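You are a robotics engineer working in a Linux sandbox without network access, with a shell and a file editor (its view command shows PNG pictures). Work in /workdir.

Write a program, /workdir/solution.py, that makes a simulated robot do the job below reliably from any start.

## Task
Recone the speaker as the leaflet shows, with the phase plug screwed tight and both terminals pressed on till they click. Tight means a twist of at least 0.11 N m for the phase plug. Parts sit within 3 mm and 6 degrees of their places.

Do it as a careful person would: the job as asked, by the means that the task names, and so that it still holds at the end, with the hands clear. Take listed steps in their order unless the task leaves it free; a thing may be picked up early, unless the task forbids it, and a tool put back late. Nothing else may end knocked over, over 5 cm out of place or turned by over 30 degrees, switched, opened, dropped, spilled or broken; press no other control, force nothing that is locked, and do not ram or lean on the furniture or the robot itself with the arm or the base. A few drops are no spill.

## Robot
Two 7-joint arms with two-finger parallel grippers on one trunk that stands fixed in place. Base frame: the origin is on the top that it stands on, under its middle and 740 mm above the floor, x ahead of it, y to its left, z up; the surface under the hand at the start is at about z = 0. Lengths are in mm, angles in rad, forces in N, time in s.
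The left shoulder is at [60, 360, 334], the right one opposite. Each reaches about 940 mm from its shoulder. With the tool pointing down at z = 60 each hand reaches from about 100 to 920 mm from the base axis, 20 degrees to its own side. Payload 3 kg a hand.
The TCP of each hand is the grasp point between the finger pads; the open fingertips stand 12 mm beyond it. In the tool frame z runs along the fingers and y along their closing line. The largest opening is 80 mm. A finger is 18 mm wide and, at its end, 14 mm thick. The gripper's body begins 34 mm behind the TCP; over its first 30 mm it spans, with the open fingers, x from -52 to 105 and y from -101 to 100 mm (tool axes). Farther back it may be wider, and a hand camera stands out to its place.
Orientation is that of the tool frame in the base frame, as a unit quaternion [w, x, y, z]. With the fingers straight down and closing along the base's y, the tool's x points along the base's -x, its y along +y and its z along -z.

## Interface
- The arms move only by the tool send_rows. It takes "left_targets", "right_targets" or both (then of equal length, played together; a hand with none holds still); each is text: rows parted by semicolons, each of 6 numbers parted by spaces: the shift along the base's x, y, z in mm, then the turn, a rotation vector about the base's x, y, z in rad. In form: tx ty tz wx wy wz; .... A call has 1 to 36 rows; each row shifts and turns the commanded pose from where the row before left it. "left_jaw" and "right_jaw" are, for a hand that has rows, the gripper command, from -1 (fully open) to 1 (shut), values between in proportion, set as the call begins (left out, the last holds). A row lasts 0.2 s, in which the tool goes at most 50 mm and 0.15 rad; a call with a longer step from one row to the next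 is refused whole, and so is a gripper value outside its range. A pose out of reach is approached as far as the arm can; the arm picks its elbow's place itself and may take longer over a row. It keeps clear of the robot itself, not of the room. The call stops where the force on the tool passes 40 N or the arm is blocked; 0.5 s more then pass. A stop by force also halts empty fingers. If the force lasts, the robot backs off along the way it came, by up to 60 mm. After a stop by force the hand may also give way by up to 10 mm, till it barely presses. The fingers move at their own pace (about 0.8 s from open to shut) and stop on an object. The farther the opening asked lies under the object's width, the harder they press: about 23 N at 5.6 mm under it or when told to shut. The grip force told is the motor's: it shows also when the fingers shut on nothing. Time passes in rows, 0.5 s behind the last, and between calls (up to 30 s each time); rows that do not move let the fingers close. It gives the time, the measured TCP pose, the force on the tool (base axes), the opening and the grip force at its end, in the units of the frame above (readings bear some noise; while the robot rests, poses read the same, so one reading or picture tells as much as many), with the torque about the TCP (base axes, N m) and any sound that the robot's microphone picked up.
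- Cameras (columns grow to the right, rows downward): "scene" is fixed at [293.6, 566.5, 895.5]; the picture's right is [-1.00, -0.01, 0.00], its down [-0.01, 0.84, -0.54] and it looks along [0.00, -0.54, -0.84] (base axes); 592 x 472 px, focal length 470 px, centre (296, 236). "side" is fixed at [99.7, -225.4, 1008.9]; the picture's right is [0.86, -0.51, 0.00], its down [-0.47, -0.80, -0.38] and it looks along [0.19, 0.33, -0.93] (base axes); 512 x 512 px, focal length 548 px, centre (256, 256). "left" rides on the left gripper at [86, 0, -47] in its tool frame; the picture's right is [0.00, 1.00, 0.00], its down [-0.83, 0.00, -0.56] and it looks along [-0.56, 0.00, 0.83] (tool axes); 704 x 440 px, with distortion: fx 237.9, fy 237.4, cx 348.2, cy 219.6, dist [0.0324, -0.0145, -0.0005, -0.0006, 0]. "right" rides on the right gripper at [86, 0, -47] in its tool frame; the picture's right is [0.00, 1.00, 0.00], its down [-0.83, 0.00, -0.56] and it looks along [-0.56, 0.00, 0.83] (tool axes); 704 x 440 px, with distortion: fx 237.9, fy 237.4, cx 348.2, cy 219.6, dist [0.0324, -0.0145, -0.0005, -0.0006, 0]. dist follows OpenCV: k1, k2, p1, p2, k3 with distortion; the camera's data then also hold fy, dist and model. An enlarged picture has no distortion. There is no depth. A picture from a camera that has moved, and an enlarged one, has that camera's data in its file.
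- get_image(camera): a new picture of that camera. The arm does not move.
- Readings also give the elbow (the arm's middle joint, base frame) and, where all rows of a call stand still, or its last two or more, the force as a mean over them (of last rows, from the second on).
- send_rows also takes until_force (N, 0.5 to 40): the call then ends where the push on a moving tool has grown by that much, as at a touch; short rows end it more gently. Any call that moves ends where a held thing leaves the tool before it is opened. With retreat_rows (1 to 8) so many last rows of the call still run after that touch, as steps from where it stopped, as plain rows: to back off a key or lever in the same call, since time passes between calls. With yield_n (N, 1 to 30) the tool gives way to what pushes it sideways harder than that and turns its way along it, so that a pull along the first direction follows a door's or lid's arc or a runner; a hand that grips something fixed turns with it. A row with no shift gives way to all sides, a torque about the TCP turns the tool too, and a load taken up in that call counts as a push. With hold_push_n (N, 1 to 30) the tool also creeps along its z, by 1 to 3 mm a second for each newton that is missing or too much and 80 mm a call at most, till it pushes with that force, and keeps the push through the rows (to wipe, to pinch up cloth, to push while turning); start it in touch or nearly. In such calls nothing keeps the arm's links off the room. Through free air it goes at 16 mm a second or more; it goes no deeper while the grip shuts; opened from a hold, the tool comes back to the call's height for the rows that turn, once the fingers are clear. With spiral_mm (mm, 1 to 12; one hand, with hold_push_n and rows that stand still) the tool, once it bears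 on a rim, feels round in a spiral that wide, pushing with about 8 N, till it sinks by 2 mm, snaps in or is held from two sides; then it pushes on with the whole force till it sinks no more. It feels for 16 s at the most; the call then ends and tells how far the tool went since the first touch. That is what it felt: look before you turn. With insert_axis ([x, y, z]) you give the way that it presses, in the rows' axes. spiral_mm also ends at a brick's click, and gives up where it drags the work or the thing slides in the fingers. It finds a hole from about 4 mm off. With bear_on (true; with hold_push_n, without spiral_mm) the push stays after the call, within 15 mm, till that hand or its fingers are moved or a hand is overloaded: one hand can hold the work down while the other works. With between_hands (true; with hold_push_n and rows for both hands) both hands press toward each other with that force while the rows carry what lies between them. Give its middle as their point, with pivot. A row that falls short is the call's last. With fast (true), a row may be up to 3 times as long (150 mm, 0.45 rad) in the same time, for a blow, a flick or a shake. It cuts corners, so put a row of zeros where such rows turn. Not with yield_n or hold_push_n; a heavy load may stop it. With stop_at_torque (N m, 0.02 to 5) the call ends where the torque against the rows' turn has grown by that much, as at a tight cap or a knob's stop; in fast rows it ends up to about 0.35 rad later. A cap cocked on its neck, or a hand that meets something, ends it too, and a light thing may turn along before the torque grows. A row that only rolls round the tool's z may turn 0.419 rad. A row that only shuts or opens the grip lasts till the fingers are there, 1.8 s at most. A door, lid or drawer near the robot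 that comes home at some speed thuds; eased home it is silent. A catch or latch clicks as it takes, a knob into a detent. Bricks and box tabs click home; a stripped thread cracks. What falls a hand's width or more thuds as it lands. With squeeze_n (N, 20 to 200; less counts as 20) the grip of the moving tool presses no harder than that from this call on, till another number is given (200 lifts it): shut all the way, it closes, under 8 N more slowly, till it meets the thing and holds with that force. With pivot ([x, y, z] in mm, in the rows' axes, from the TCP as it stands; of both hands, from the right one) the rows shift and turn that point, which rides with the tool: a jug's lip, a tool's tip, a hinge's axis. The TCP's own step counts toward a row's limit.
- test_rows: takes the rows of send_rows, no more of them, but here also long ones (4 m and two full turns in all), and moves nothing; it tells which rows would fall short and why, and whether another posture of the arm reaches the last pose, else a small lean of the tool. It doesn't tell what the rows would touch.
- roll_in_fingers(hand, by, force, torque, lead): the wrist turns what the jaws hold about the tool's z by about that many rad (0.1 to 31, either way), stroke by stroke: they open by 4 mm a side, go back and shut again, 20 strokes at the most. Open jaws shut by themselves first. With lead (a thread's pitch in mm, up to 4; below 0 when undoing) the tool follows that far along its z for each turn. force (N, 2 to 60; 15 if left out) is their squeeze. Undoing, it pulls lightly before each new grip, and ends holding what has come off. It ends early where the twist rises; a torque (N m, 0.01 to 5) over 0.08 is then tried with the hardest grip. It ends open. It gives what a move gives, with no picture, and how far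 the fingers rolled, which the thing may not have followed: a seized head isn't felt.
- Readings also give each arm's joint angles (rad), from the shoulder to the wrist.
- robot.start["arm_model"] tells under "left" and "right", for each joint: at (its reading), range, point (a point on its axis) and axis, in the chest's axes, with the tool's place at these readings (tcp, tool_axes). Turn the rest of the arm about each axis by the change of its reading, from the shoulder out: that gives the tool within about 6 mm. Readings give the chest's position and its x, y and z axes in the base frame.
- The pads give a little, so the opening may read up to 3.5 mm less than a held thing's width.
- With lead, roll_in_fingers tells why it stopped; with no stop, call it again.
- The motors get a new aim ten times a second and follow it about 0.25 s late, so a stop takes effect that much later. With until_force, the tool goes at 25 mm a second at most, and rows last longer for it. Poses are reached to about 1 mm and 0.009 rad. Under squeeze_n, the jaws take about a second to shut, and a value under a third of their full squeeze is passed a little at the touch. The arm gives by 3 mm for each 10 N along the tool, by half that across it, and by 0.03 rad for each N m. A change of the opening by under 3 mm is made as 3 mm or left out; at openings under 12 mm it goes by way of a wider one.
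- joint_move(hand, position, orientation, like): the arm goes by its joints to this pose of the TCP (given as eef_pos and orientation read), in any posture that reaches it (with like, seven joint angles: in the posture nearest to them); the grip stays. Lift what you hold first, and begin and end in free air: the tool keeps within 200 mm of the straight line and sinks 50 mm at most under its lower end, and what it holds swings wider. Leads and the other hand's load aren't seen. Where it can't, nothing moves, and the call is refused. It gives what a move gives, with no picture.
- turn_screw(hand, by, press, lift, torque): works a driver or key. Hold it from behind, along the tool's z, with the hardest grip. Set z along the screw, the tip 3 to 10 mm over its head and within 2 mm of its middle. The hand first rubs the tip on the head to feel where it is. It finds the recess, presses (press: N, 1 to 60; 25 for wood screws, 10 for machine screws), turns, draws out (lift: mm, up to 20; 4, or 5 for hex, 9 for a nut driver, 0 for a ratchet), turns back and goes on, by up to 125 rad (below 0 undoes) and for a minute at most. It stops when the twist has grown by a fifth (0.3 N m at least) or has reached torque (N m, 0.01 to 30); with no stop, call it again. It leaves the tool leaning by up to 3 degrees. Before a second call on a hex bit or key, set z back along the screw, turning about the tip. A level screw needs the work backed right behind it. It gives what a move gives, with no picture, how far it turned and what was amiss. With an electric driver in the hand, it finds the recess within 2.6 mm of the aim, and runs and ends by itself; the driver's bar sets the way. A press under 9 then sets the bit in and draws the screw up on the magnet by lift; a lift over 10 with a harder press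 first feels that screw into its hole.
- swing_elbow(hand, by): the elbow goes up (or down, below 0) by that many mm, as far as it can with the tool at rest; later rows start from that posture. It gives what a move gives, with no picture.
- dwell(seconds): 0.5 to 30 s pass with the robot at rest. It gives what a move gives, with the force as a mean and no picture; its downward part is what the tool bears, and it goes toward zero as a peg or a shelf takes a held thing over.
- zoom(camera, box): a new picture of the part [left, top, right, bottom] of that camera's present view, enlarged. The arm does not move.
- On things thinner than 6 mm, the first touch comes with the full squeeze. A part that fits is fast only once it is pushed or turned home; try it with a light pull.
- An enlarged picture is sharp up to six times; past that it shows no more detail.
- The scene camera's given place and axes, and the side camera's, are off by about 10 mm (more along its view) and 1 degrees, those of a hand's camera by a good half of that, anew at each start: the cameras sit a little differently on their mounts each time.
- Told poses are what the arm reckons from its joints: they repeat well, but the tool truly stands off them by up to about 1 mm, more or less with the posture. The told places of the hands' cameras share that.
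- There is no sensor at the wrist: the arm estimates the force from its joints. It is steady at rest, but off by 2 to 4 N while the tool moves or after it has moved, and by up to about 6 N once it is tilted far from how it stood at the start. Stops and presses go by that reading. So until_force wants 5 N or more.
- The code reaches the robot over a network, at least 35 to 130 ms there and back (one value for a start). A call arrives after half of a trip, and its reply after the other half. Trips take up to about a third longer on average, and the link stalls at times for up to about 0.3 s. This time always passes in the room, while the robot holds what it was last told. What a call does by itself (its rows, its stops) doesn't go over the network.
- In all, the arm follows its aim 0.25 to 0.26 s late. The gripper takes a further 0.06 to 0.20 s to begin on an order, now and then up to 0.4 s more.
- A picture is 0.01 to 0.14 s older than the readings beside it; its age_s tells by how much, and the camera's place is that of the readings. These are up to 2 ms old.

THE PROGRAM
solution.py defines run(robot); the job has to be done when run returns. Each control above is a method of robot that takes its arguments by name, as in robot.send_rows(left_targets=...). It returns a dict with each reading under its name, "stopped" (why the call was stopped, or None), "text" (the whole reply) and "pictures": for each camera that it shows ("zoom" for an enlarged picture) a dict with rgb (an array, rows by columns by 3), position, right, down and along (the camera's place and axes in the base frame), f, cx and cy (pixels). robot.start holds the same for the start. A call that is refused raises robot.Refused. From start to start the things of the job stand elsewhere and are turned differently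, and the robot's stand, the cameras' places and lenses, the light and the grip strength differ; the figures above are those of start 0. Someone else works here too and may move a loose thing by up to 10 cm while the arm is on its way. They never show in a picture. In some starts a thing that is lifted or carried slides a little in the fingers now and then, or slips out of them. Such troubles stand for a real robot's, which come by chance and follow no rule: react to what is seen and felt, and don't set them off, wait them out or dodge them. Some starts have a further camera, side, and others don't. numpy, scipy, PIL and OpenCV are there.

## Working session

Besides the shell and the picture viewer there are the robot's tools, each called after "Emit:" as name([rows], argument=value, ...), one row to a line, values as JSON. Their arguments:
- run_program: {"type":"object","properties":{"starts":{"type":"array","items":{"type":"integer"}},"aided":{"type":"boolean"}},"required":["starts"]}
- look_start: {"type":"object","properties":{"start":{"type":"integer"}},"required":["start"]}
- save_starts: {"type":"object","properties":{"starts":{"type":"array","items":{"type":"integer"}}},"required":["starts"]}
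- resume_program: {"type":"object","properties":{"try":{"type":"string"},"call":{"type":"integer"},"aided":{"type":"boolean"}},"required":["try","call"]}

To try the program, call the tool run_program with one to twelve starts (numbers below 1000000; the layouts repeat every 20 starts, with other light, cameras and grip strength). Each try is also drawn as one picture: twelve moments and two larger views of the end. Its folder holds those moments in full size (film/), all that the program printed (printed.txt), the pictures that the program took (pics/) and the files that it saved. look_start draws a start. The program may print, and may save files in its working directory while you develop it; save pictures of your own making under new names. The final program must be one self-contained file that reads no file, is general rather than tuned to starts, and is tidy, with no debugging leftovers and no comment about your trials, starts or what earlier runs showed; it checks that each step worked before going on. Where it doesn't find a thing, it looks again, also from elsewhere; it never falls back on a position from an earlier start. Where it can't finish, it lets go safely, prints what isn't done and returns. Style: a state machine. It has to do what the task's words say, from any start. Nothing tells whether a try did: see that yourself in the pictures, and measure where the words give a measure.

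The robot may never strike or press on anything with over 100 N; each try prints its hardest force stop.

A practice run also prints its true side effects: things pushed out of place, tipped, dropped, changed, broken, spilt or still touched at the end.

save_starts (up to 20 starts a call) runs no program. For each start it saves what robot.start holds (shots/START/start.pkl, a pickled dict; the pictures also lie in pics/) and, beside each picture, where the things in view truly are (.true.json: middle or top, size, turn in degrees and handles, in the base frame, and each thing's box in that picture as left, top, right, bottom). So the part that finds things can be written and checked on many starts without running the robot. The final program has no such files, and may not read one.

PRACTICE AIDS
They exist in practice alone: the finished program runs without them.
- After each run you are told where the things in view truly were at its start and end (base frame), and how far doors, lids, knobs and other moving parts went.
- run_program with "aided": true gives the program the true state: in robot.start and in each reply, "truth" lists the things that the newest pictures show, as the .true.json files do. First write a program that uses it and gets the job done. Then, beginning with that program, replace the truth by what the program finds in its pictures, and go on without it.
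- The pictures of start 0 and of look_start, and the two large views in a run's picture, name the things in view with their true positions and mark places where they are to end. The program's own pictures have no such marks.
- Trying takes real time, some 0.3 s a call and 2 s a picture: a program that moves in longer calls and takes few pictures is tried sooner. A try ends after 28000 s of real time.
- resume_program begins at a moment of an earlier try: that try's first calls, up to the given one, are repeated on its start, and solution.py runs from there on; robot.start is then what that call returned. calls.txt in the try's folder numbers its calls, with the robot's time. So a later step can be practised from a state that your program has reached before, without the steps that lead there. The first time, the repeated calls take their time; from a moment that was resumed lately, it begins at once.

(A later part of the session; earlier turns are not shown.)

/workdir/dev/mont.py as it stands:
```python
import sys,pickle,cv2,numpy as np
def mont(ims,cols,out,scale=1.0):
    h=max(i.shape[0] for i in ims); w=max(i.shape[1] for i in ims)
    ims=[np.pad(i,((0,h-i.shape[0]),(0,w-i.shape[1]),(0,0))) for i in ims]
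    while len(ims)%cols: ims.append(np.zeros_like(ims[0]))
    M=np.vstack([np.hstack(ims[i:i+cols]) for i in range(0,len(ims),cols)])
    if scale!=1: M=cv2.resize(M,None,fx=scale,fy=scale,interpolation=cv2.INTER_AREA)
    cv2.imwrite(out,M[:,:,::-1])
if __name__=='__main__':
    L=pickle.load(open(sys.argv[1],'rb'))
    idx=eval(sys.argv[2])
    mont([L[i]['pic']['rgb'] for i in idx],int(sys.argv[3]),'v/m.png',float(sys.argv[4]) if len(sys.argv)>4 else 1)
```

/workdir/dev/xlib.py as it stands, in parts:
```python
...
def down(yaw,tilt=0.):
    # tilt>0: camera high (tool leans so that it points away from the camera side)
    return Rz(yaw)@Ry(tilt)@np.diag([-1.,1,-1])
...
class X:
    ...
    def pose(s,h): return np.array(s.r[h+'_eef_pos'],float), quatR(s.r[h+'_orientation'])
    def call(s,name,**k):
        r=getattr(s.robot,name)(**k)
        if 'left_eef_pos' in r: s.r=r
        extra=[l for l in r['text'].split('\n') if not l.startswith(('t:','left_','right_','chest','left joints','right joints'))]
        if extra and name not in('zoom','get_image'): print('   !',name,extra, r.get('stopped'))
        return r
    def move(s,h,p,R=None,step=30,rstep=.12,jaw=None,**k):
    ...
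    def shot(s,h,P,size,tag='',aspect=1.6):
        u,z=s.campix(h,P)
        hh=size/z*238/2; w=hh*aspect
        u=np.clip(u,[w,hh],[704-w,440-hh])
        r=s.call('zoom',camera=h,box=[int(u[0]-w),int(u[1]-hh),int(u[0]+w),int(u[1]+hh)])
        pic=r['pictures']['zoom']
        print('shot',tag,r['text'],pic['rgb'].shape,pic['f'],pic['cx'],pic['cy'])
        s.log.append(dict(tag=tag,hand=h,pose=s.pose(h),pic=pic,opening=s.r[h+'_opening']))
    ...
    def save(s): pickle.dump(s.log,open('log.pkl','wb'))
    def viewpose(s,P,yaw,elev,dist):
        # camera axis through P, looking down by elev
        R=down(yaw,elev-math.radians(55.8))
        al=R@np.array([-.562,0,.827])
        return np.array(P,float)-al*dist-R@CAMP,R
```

View /workdir/v/m.png

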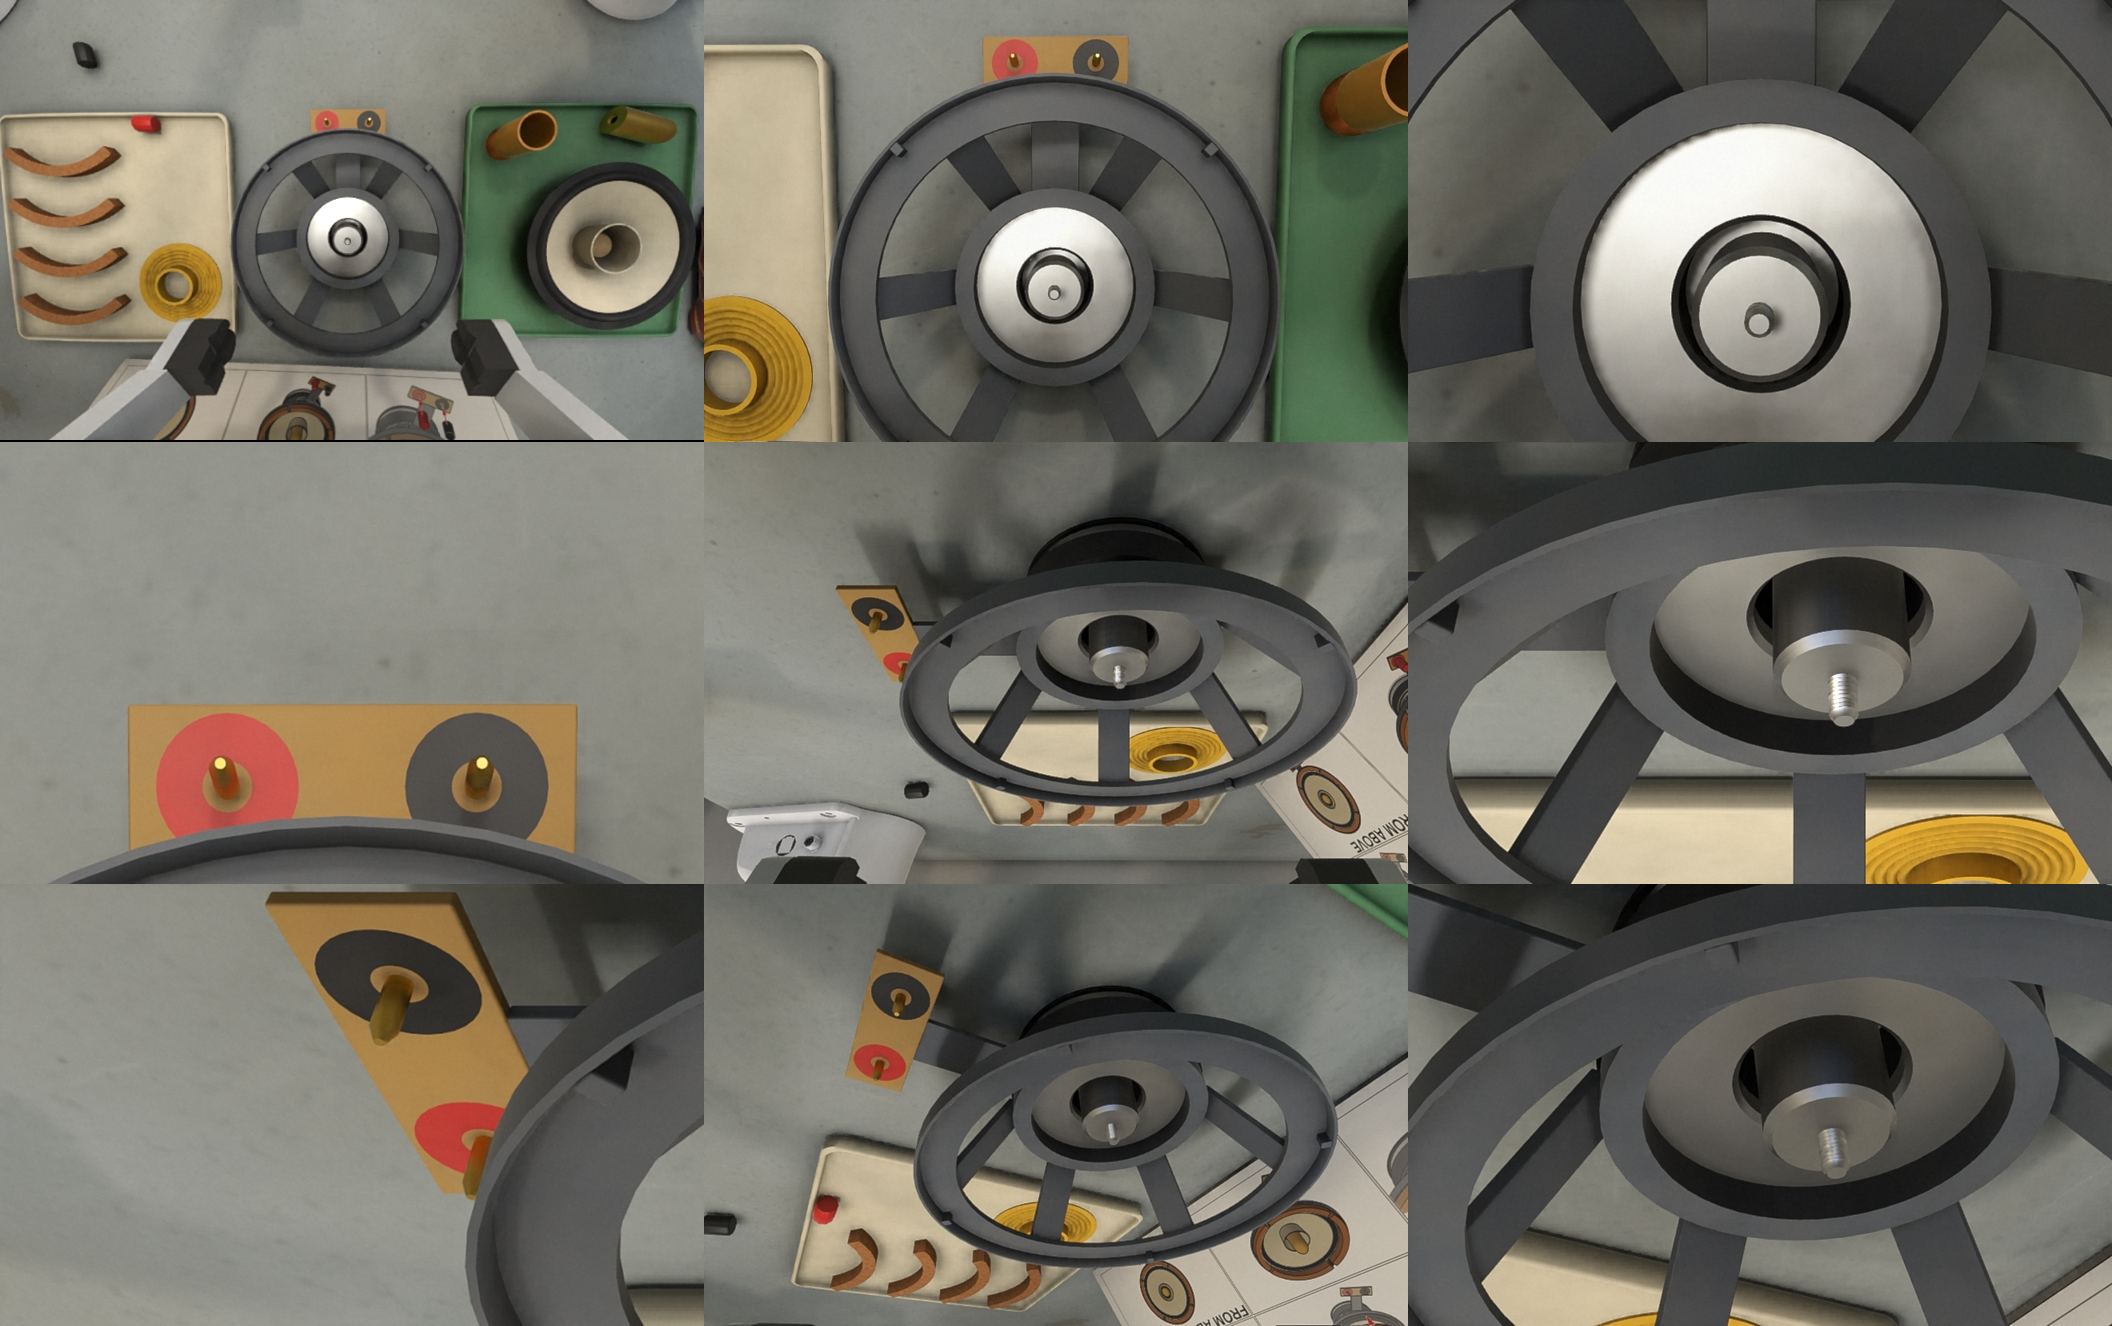

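```bash
cd /workdir && cat > dev/vis0.py <<'E'
import numpy as np, cv2, pickle, math
from scipy.spatial.transform import Rotation as Rot
from scipy.optimize import least_squares
np.set_printoptions(precision=2, suppress=True, linewidth=200)
class View:
    def __init__(s,pic):
        s.rgb=pic['rgb']; s.p0=np.array(pic['position'],float)
        A=np.array([pic['right'],pic['down'],pic['along']],float)
        U,_,V=np.linalg.svd(A); s.A0=U@V
        s.f=np.array([pic['f'],pic.get('fy',pic['f'])]); s.c=np.array([pic['cx'],pic['cy']])-.5
        s.dist=np.array(pic['dist']) if 'dist' in pic else None
        s.mount(np.zeros(6))
        s.lab=cv2.GaussianBlur(cv2.cvtColor(s.rgb.astype(np.float32)/255,cv2.COLOR_RGB2Lab),(0,0),.8)
    def mount(s,m):
        s.p=s.p0+s.A0.T@m[:3]; s.A=Rot.from_rotvec(m[3:]/100).as_matrix()@s.A0
    def proj(s,P):
        q=(np.asarray(P,float)-s.p)@s.A.T; u=q[...,:2]/q[...,2:]
        if s.dist is not None:
            k1,k2,p1,p2,k3=s.dist; x,y=u[...,0],u[...,1]; r=x*x+y*y; g=1+k1*r+k2*r*r
            u=np.stack([x*g+2*p1*x*y+p2*(r+2*x*x),y*g+p1*(r+2*y*y)+2*p2*x*y],-1)
        return u*s.f+s.c
    def ray(s,u):
        u=(np.asarray(u,float)-s.c)/s.f
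        d=np.concatenate([u,np.ones(u.shape[:-1]+(1,))],-1)@s.A
        return d/np.linalg.norm(d,axis=-1,keepdims=True)
    def onz(s,u,z):
        d=s.ray(u); return s.p+d*((z-s.p[2])/d[...,2:])
def tri(vs,us):
    M=np.zeros((3,3));b=np.zeros(3)
    for v,u in zip(vs,us):
        d=v.ray(u); Q=np.eye(3)-np.outer(d,d); M+=Q; b+=Q@v.p
    return np.linalg.solve(M,b)
def circ(c,r,n=90):
    a=np.arange(n)*2*np.pi/n
    return np.array(c,float)+r*np.c_[np.cos(a),np.sin(a),0*a], np.c_[-np.sin(a),np.cos(a),0*a]
def search(v,P,T,w,mn=1.2):
    u=v.proj(P); t=v.proj(P+.05*T)-u; t/=np.linalg.norm(t,axis=1,keepdims=True)+1e-12
    n=np.c_[t[:,1],-t[:,0]]
    k=np.arange(-w-1,w+1.01,.5)
    S=u[:,None]+n[:,None]*k[None,:,None]
    pr=sum(cv2.remap(v.lab,(S[...,0]+o*t[:,None,0]).astype(np.float32),(S[...,1]+o*t[:,None,1]).astype(np.float32),cv2.INTER_LINEAR,borderMode=cv2.BORDER_REPLICATE) for o in(-1.5,0,1.5))/3
    g=np.linalg.norm(pr[:,2:]-pr[:,:-2],axis=2); k=k[1:-1]
    pk=(g[:,1:-1]>=g[:,2:])&(g[:,1:-1]>g[:,:-2])
    sc=np.where(pk,g[:,1:-1]*np.exp(-.5*(k[1:-1]/w)**2),0)
    i=sc.argmax(1)+1; r=np.arange(len(u))
    a,b,c=g[r,i-1],g[r,i],g[r,i+1]
    off=k[i]+.25*(a-c)/np.minimum(a-2*b+c,-1e-6)
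    H,W=v.rgb.shape[:2]
    ok=(sc.max(1)>mn)&(u[:,0]>3)&(u[:,0]<W-4)&(u[:,1]>3)&(u[:,1]<H-4)
    return u+n*off[:,None],n,ok
def fit(views,model,x,sig,wins,mountidx=None,verbose=True):
    x=np.array(x,float); x0=x.copy(); sig=np.array(sig,float)
    def ev(x):
        out=[]
        for v in views:
            if mountidx is not None: v.mount(x[mountidx:mountidx+6])
            out.append(model(x,v))
        return out
    for w in wins:
        M=ev(x); E=[search(v,P,T,w) for v,(P,T) in zip(views,M)]
        def res(x):
            M=ev(x); return np.concatenate([(((v.proj(P)-e)*n).sum(1))[ok] for v,(P,T),(e,n,ok) in zip(views,M,E)])
        r0=res(x); J=np.stack([(res(x+np.eye(len(x))[i]*1e-3)-r0)/1e-3 for i in range(len(x))],1)
        d=np.zeros(len(x)); c=max(w*.3,.7)
        for it in range(12):
            r=r0+J@d; W=1/(1+(r/c)**2)**2
            d=np.linalg.solve(J.T@(J*W[:,None])+np.diag(1/sig**2),-J.T@(W*r0)-(x-x0)/sig**2)
        x+=d; r=res(x)
    if verbose: print('n',len(r),'inl',(abs(r)<1).mean(),'med',np.median(abs(r)))
    return x
def draw(v,P,col=(0,255,0),im=None):
    im=v.rgb.copy() if im is None else im
    for u in v.proj(P):
        if abs(u).max()<5000: cv2.circle(im,(int(round(u[0])),int(round(u[1]))),0,col,-1)
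    return im
E
cat > dev/g1.py <<'E'
import sys; sys.path.insert(0,'dev')
from vis0 import *; from mont import mont
L=pickle.load(open('runs/003_start1/log.pkl','rb'))
V=[View(l['pic']) for l in L]
# hand-picked points: stud top, black pin tip, black pin foot
obs={'stud':[(6,(351,324)),(18,(435,277)),(26,(425,287)),(5,(350,293))],'bpin':[(7,(481,321)),(19,(379,156)),(25,(193,131)),(5,(393,56))],'rpin':[(7,(220,321)),(5,(309,56)),(25,(170,197))]}
for k,o in obs.items(): print(k,tri([V[i] for i,_ in o],[u for _,u in o]))
def f(x):
    r=[]
    for j,(k,o) in enumerate(obs.items()):
        for i,u in o:
            V[i].mount(x[:6]); r+=list((V[i].proj(x[6+3*j:9+3*j])-u)/V[i].f*230)
    return np.r_[r,x[:6]/[50,50,50,10,10,10],(x[6:8]-[340,65])]
s=least_squares(f,[0]*6+[340,65,65,228,87,52,228,43,52]); print(s.x,s.fun)
m=s.x[:6]
for v in V: v.mount(m)
B=s.x[6:8]
cs=[(91,86),(73,80),(47.5,45),(39,45),(19,38),(12.5,56)]
P=np.vstack([circ([*B,z],r,200)[0] for r,z in cs])
mont([draw(V[i],P) for i in (5,6,17,18,25,26)],3,'v/m.png')
E
python3 dev/g1.py
```

```text
stud [358.74  63.66  62.38]
bpin [243.76  84.83  46.29]
rpin [244.32  42.94  45.76]
[-16.95   3.12  87.24  -9.68  -7.35  23.19 343.5   61.11  37.11 260.99  55.59  35.44 267.67  27.39  35.38] [ 1.47  0.24 -2.63 -0.85 -0.09  0.2   1.31  0.79 -0.01  0.81 -0.44  0.08 -0.6  -0.    0.01  0.28 -0.02 -0.42 -0.33 -0.92  1.43 -0.18 -0.34  0.06  1.74 -0.97 -0.74  2.32  3.5  -3.89]
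```

View /workdir/v/m.png

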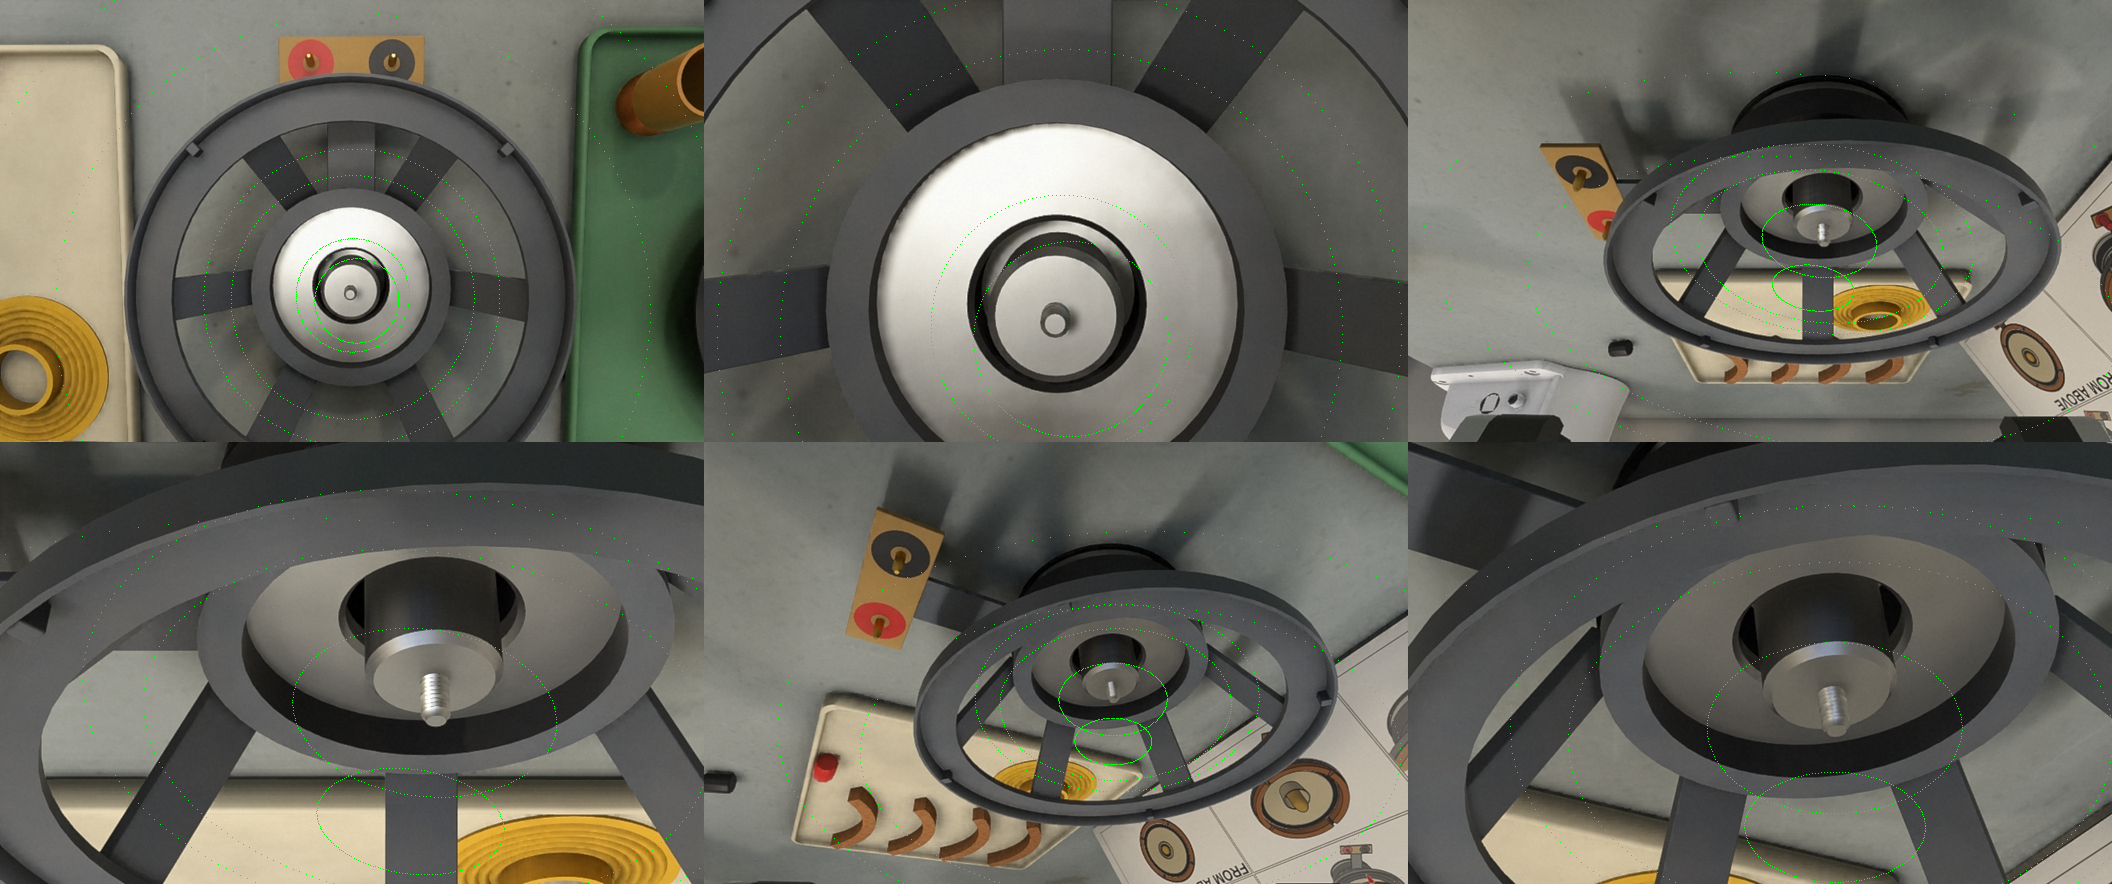

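```bash
cd /workdir && cat > dev/g1.py <<'E'
import sys; sys.path.insert(0,'dev')
from vis0 import *; from mont import mont
L=pickle.load(open('runs/003_start1/log.pkl','rb'))
V=[View(l['pic']) for l in L]
obs={'stud':[(6,(351,324)),(18,(435,277)),(26,(425,287)),(5,(350,293))],'bpin':[(7,(481,321)),(19,(379,156)),(25,(193,131)),(5,(393,56))],'rpin':[(7,(220,321)),(5,(309,56)),(25,(170,197))]}
def f(x):
    r=[]
    for j,(k,o) in enumerate(obs.items()):
        for i,u in o:
            V[i].mount(x[:6]); r+=list((V[i].proj(x[6+3*j:9+3*j])-u)/V[i].f*230)
    return np.r_[r,x[:6]/[20,20,20,3,3,3],(x[6:8]-[356.5,65])]
s=least_squares(f,[0]*6+[340,65,65,228,87,52,228,43,52]); print(s.x,s.fun)
m=s.x[:6]
for v in V: v.mount(m)
B=s.x[6:8]
def rz(pairs):
    # pixel pairs on the same circle in several views -> r,z
    def g(x): return [np.hypot(*(V[i].onz(u,x[1])[:2]-B))-x[0] for i,u in pairs]
    s=least_squares(g,[40,50]); return s.x,s.fun
C={'rimout':[(5,(126,300)),(5,(574,300)),(17,(197,235)),(17,(652,243)),(17,(420,362)),(25,(420,383))],
'flangein':[(5,(173,300)),(5,(527,300)),(17,(420,339)),(18,(420,105))],
'seatout':[(6,(122,305)),(6,(583,305)),(18,(420,331)),(26,(430,356)),(6,(352,79))],
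'seatin':[(6,(164,305)),(6,(540,305)),(18,(420,313)),(26,(430,335))],
'plateedge':[(6,(173,305)),(6,(533,305)),(18,(420,277)),(26,(430,302)),(6,(352,124))],
'hole':[(6,(264,304)),(6,(443,304)),(18,(432,114)),(26,(416,131)),(6,(352,214)),(6,(352,393))],
'poletop':[(6,(291,315)),(6,(412,315)),(18,(432,201)),(6,(352,256))],
'shoulder':[(18,(432,188)),(18,(365,222)),(18,(502,222)),(26,(421,199))]}
cs=[]
for k,p in C.items():
    a,r=rz(p); print(k,a,r); cs.append(a)
x0=np.r_[m,B,np.ravel(cs),243,65+21,40,243,65-21,12]
def model(x,v):
    PT=[circ([x[6],x[7],x[9+2*i]],x[8+2*i],int(40+2*cs[i][0])) for i in range(len(cs))]
    return np.vstack([a for a,b in PT]),np.vstack([b for a,b in PT])
VV=[v for v,l in zip(V,L) if l['tag'] in('basket','pole')]
x=fit(VV,model,x0[:-6],[5,5,5,1,1,1,2,2]+[3]*(2*len(cs)),[8,6,4,3,2,2],0)
print(x[:8]); print(dict(zip(C,x[8:].reshape(-1,2))))
for v in V: v.mount(x[:6])
np.save('/tmp/m1.npy',x[:8])
for k,o in obs.items(): print(k,tri([V[i] for i,_ in o],[u for _,u in o]))
P=model(x,None)[0]
mont([draw(V[i],P) for i in (5,6,17,18,25,26)],3,'v/m.png')
E
python3 dev/g1.py
```

```text
[  0.    -3.89   7.38  -0.02  -0.39   0.29 356.74  64.94  58.02 244.26  84.94  42.99 244.34  44.5   43.66] [ 0.1  -0.34 -0.02  0.07 -0.04 -0.03  0.    0.17  0.05  0.52  0.01  0.25 -0.34 -0.17  0.07 -0.07  0.09  0.13 -0.21 -0.44  0.33 -0.07  0.   -0.19  0.37 -0.01 -0.13  0.1   0.24 -0.06]
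rimout [92.81 84.39] [-0.91 -0.82  1.1  -0.29 -2.69  3.61]
flangein [74.76 76.36] [ 0.95  1.02 -0.79 -1.17]
seatout [49.79 42.88] [-0.08  0.2  -1.01  1.12 -0.23]
seatin [40.72 42.82] [-0.08 -0.01 -0.64  0.73]
plateedge [40.47 32.87] [-0.07  0.37 -1.04  1.11 -0.38]
hole [20.4  32.06] [-0.47  0.21  0.27 -0.15 -0.44  0.59]
poletop [12.66 48.03] [ 0.18  0.1   0.04 -0.32]
shoulder [14.55 46.15] [-0.03 -0.05  0.03  0.05]
n 11198 inl 0.8784604393641722 med 0.3618451364854852
[  3.61  -1.93   7.97  -0.6    1.    -0.72 357.56  65.18]
{'rimout': array([92.3 , 85.06]), 'flangein': array([74.35, 77.83]), 'seatout': array([49.64, 43.29]), 'seatin': array([40.43, 43.26]), 'plateedge': array([40.49, 33.24]), 'hole': array([20.14, 33.21]), 'poletop': array([12.67, 49.33]), 'shoulder': array([14.5 , 47.25])}
stud [357.1   65.22  59.13]
bpin [245.42  86.29  43.8 ]
rpin [244.89  46.03  44.52]
```

View /workdir/v/m.png

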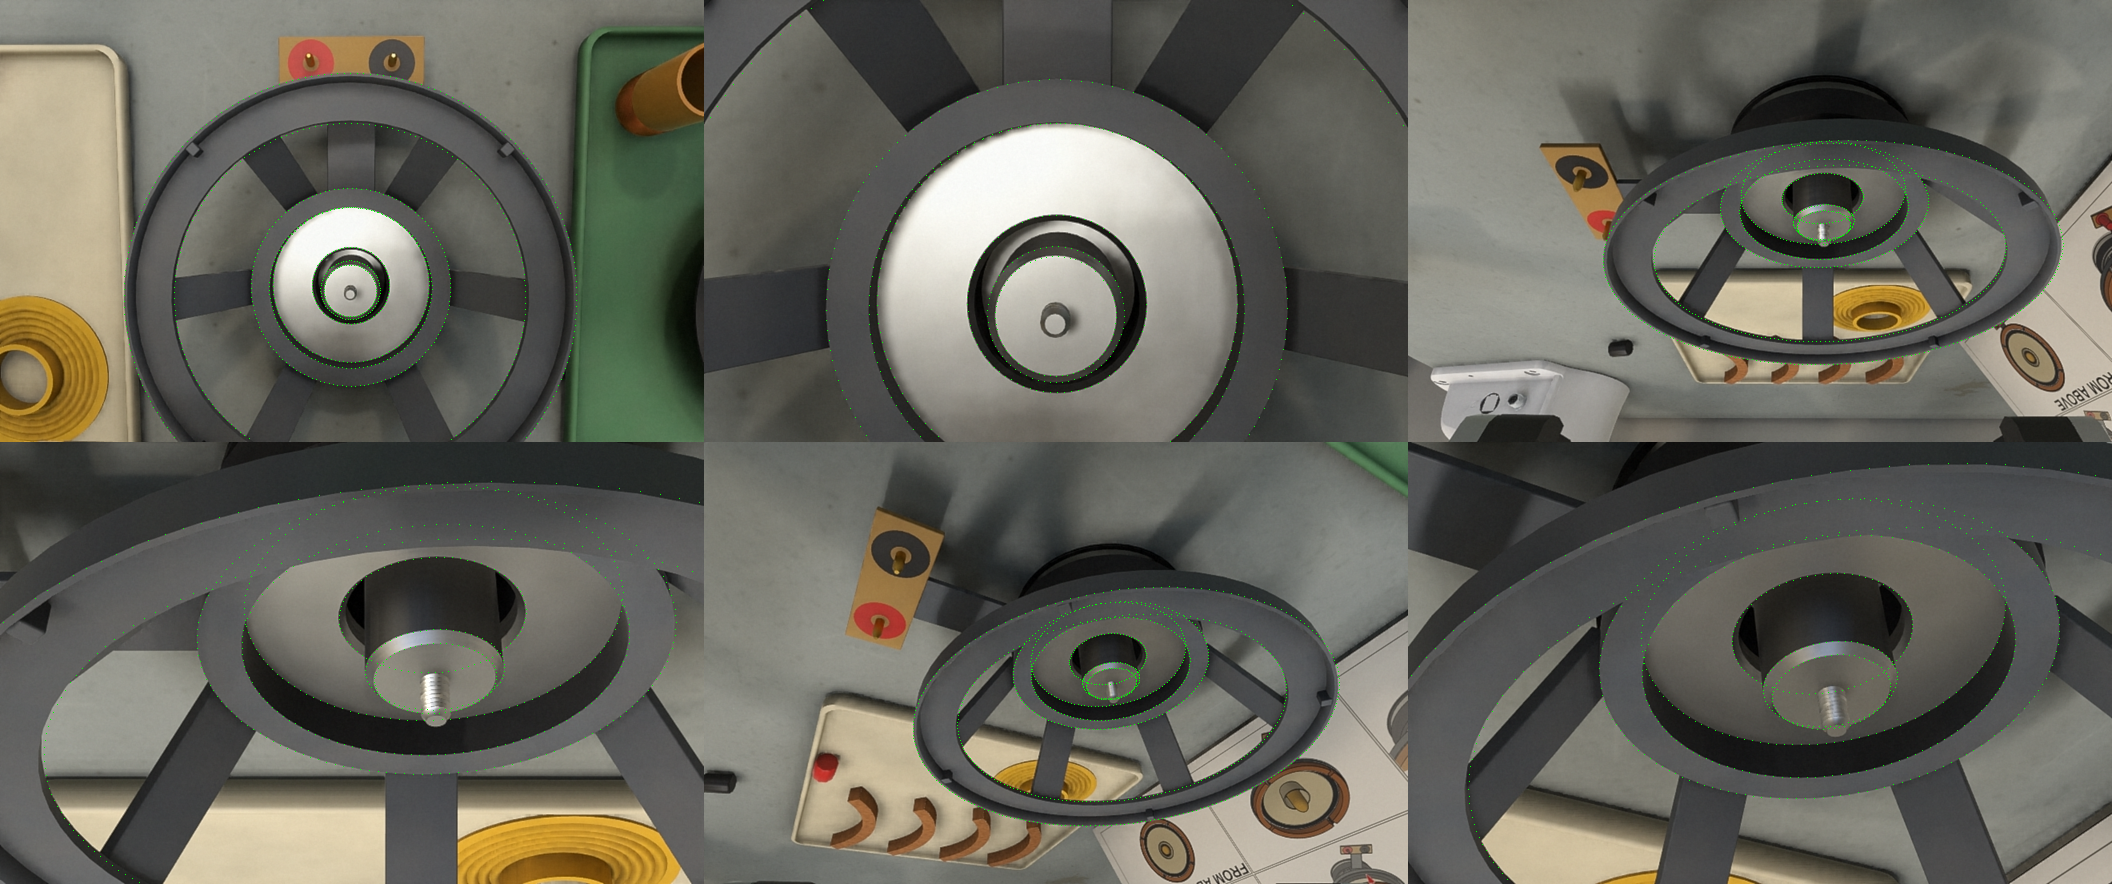

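```bash
cd /workdir && cat > dev/e2.py <<'E'
def run(robot):
    x=X(robot); D=math.radians
    B=np.array([356.5,65,40.])
    x.move('right',[470,-300,330],down(0))
    x.move('left',[450,330,330],down(0))
    for yaw,el,dist in ((0,85,330),(0,60,230),(50,70,190),(90,56,300),(90,80,200),(140,70,230),(-30,70,230)):
        p,R=x.viewpose(B,D(yaw),D(el),dist)
        x.move('right',p,R)
        x.shot('right',B+[-15,0,0],220,'Rbasket')
        x.shot('right',B,105,'Rpole')
        x.shot('right',[244,65,35],70,'Rboard')
    x.move('right',[400,-150,200],down(0))
    for nm,P,sz,d in (('spider',[414,-124,10],110,190),('gasket',[334,-240,11],110,190),('red',[241,-145,13],45,150),('black',[169,-210,8],45,150)):
        for yaw,el in ((0,85),(0,45),(80,45),(-70,60)):
            if nm in('red','black') and yaw==0 and el==45: continue
            p,R=x.viewpose(P,D(yaw),D(el),d)
            p0,_=x.pose('right')
            p[2]=max(p[2],100 if nm!='spider' else 140)
            x.move('right',p,R)
            x.shot('right',P,sz,nm)
    x.move('right',[350,-230,200],down(0))
    H=np.array([350,120,260.])
    p,R=x.viewpose(H+[0,0,40],D(90),D(10),330)
    x.move('right',p,R)
    for yaw,jaw in ((0,80),(-90,80),(-90,16),(-45,16),(0,0),(30,0)):
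        x.move('left',H,down(D(yaw)),jaw=jaw)
        x.call('dwell',seconds=1)
        x.shot('right',H+[0,0,60],260,'hand');x.log[-1]['other']=x.pose('left')
        x.shot('right',H+[0,0,15],85,'finger');x.log[-1]['other']=x.pose('left')
    x.move('right',[400,-300,300],down(0))
    x.move('left',[350,300,220],down(0),jaw=80)
    for nm,P,sz,d in (('cone',[367,328,25],190,230),('coil',[260,228,30],80,190),('plug',[246,360,18],70,170)):
        for yaw,el in ((0,85),(0,50),(-80,35),(70,45)):
            if nm=='plug' and yaw==0 and el==50: continue
            p,R=x.viewpose(P,D(yaw),D(el),d)
            p[2]=max(p[2],115)
            x.move('left',p,R)
            x.shot('left',P,sz,nm)
    x.save()
E
cat dev/xlib.py dev/e2.py > solution.py
```

```text
(no output)
```

Emit:
run_program(starts=[1])

```text
start 1: the program ran to its end; ended at 116 s after 109 calls; force stops 0; side effects: none; picture: runs/004_start1/film.png
truly, at the start (base frame, mm): voice coil middle [260.0, 228.0, 30.0], turned -90.0 degrees; yellow spider middle [414.0, -124.0, 11.0], turned -90.0 degrees; paper cone middle [367.0, 328.0, 20.0], turned -90.0 degrees; cork gasket middle [442.0, -240.0, 11.0], turned -90.0 degrees; cork gasket middle [388.0, -240.0, 11.0], turned -90.0 degrees; cork gasket middle [334.0, -240.0, 11.0], turned -90.0 degrees; cork gasket middle [280.0, -240.0, 11.0], turned -90.0 degrees; phase plug middle [246.0, 360.0, 18.0], turned 75.0 degrees; red terminal middle [241.0, -145.0, 13.0], turned 179.0 degrees; black terminal middle [169.0, -210.0, 8.0], turned 104.0 degrees; recone leaflet middle [607.0, 15.0, 133.0], turned -92.0 degrees; cream parts tray middle [354.0, -186.0, 7.0], turned -90.0 degrees; green parts tray middle [345.0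, 310.0, 9.0], turned -90.0 degrees; speaker basket middle [340.0, 65.0, 43.0], turned -90.0 degrees; red grille cloth middle [436.0, 557.0, 21.0], its own corners [[453.0, 646.0, 1.0], [517.0, 549.0, 1.0], [337.0, 503.0, 1.0], [368.0, 551.0, 37.0]], 23% lying open
truly, at the end (base frame, mm): voice coil middle [260.0, 228.0, 30.0], turned -90.0 degrees; yellow spider middle [414.0, -124.0, 11.0], turned -90.0 degrees; paper cone middle [367.0, 328.0, 20.0], turned -90.0 degrees; cork gasket middle [442.0, -240.0, 11.0], turned -90.0 degrees; cork gasket middle [388.0, -240.0, 11.0], turned -90.0 degrees; cork gasket middle [334.0, -240.0, 11.0], turned -90.0 degrees; cork gasket middle [280.0, -240.0, 11.0], turned -90.0 degrees; phase plug middle [246.0, 360.0, 18.0], turned 75.0 degrees; red terminal middle [241.0, -145.0, 13.0], turned 179.0 degrees; black terminal middle [169.0, -210.0, 8.0], turned 104.0 degrees; green parts tray middle [345.0, 310.0, 9.0], turned -90.0 degrees; red grille cloth middle [436.0, 557.0, 21.0], its own corners [[453.0, 646.0, 1.0], [517.0, 549.0, 1.0], [337.0, 503.0, 1.0], [368.0, 551.0, 37.0]], 23% lying open; cream parts tray middle [354.0, -186.0, 7.0], turned -90.0 degrees; speaker basket middle [340.0, 65.0, 43.0], turned -90.0 degrees; recone leaflet middle [607.0, 15.0, 133.0], turned -92.0 degrees
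9 262.85 157.57] err [-0.29 -0.65  0.03] [ 6.73 -2.25 -2.24] F [0.1, 0.7, 0.7] op 79.5 0.0 t 105.2
shot cone 2.26 times; it has an f, cx and cy of its own (442, 704, 3) 537.5 353.0 221.9
move left [295.59 228.   136.27] err [-0.49 -0.4   0.83] [ 1.43  2.16 -2.44] F [0.6, 0.3, 2.4] op 79.5 0.1 t 108.2
shot coil 4.41 times; it has an f, cx and cy of its own (442, 704, 3) 1049.2 354.9 218.9
   ! send_rows ['left hand out of reach, approached as far as the arm can: row 4 (row 4: joint 4 at its end (1 is at the shoulder); short by 4.0 mm and 0.035 rad)'] None
move left [228.2  228.   137.47] err [25.9   0.   -0.07] [ -0.2  241.28   4.  ] F [-1.2, 0.9, 1.2] op 79.5 0.1 t 109.7
shot coil 4.33 times; it has an f, cx and cy of its own (442, 704, 3) 1029.8 354.9 205.8
   ! send_rows ['left hand out of reach, approached as far as the arm can: row 1 (row 1: joint 2, 4 at its end (1 is at the shoulder); short by 3.0 mm and 0.07 rad)'] None
move left [249.84 285.64 125.57] err [  4.66 -56.34  11.13] [ 343.43  410.11 1334.91] F [-1.1, -1.1, 1.3] op 79.5 0.0 t 110.6
shot coil 4.28 times; it has an f, cx and cy of its own (442, 704, 3) 1018.9 356.9 212.5
   ! send_rows ['left hand out of reach, approached as far as the arm can: row 2 (row 2: joint 2, 4 at its end (1 is at the shoulder); short by 4.0 mm and 0.122 rad)'] None
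move left [245.96 189.43 134.29] err [ 9.94 34.67  2.31] [ -183.15   259.04 -1133.63] F [0.6, 0.4, 1.9] op 79.5 0.0 t 111.6
shot coil 4.24 times; it has an f, cx and cy of its own (442, 704, 3) 1009.2 340.1 227.4
move left [283.33 360.   115.  ] err [-1.23 -1.7   1.  ] [-5.81 -4.15  1.51] F [-0.8, -1.1, 1.8] op 79.5 0.1 t 113.8
shot plug 4.80 times; it has an f, cx and cy of its own (442, 704, 3) 1141.9 340.9 223.5
   ! send_rows ["left hand out of reach, approached as far as the arm can: row 5 (row 5: the arm would meet the robot's body; short by 2.0 mm and 0.07 rad)"] None
move left [238.68 401.51 115.  ] err [ 29.52 -29.41  -0.3 ] [407.55 488.29 894.27] F [0.4, -0.6, 1.2] op 79.5 0.2 t 115.5
shot plug 4.60 times; it has an f, cx and cy of its own (442, 704, 3) 1093.6 395.9 246.5
   ! send_rows ["left hand out of reach, approached as far as the arm can: row 1 (row 1: the arm would meet the robot's body; short by 3.0 mm and 0.122 rad)"] None
move left [236.8  334.71 115.  ] err [31.6  37.39 -0.3 ] [ -326.11   385.34 -1647.81] F [0.3, -0.5, 1.2] op 79.5 0.1 t 116.3
shot plug 4.60 times; it has an f, cx and cy of its own (442, 704, 3) 1093.6 395.9 246.5
```

```bash
cd /workdir; grep '!' runs/004_start1/printed.txt | cut -c1-200; python3 -c "
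import pickle
L=pickle.load(open('runs/004_start1/log.pkl','rb'))
print([(i,l['tag']) for i,l in enumerate(L)][20:])"; python3 dev/mont.py runs/004_start1/log.pkl "[35,37,39,41,36,38,40,42,44]" 3
```

```text
   ! send_rows ['right hand out of reach, approached as far as the arm can: row 6 (row 6: joint 4 at its end (1 is at the shoulder); short by 12.0 mm and 0.105 rad)'] None
   ! send_rows ['right hand out of reach, approached as far as the arm can: row 2 (row 2: joint 4 at its end (1 is at the shoulder); short by 2.0 mm and 0.052 rad)'] None
   ! send_rows ['right hand out of reach, approached as far as the arm can: row 13 (row 13: joint 4 at its end (1 is at the shoulder); short by 4.0 mm and 0.105 rad)'] None
   ! send_rows ['right hand out of reach, approached as far as the arm can: row 5 (row 5: joint 2, 4 at its end (1 is at the shoulder); short by 5.0 mm and 0.122 rad)'] None
   ! send_rows ['right hand out of reach, approached as far as the arm can: row 1 (row 1: joint 4 at its end (1 is at the shoulder); short by 3.0 mm and 0.052 rad)'] None
   ! send_rows ['left hand out of reach, approached as far as the arm can: row 6 (row 6: joint 4 at its end (1 is at the shoulder); short by 14.0 mm and 0.087 rad)'] None
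   ! send_rows ["left hand out of reach, approached as far as the arm can: row 1 (row 1: the arm would meet the robot's body; short by 4.0 mm and 0.07 rad)"] None
   ! send_rows ['left hand out of reach, approached as far as the arm can: row 4 (row 4: joint 4 at its end (1 is at the shoulder); short by 4.0 mm and 0.035 rad)'] None
   ! send_rows ['left hand out of reach, approached as far as the arm can: row 1 (row 1: joint 2, 4 at its end (1 is at the shoulder); short by 3.0 mm and 0.07 rad)'] None
   ! send_rows ['left hand out of reach, approached as far as the arm can: row 2 (row 2: joint 2, 4 at its end (1 is at the shoulder); short by 4.0 mm and 0.122 rad)'] None
   ! send_rows ["left hand out of reach, approached as far as the arm can: row 5 (row 5: the arm would meet the robot's body; short by 2.0 mm and 0.07 rad)"] None
   ! send_rows ["left hand out of reach, approached as far as the arm can: row 1 (row 1: the arm would meet the robot's body; short by 3.0 mm and 0.122 rad)"] None
[(20, 'Rboard'), (21, 'spider'), (22, 'spider'), (23, 'spider'), (24, 'spider'), (25, 'gasket'), (26, 'gasket'), (27, 'gasket'), (28, 'gasket'), (29, 'red'), (30, 'red'), (31, 'red'), (32, 'black'), (33, 'black'), (34, 'black'), (35, 'hand'), (36, 'finger'), (37, 'hand'), (38, 'finger'), (39, 'hand'), (40, 'finger'), (41, 'hand'), (42, 'finger'), (43, 'hand'), (44, 'finger'), (45, 'hand'), (46, 'finger'), (47, 'cone'), (48, 'cone'), (49, 'cone'), (50, 'cone'), (51, 'coil'), (52, 'coil'), (53, 'coil'), (54, 'coil'), (55, 'plug'), (56, 'plug'), (57, 'plug')]
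```

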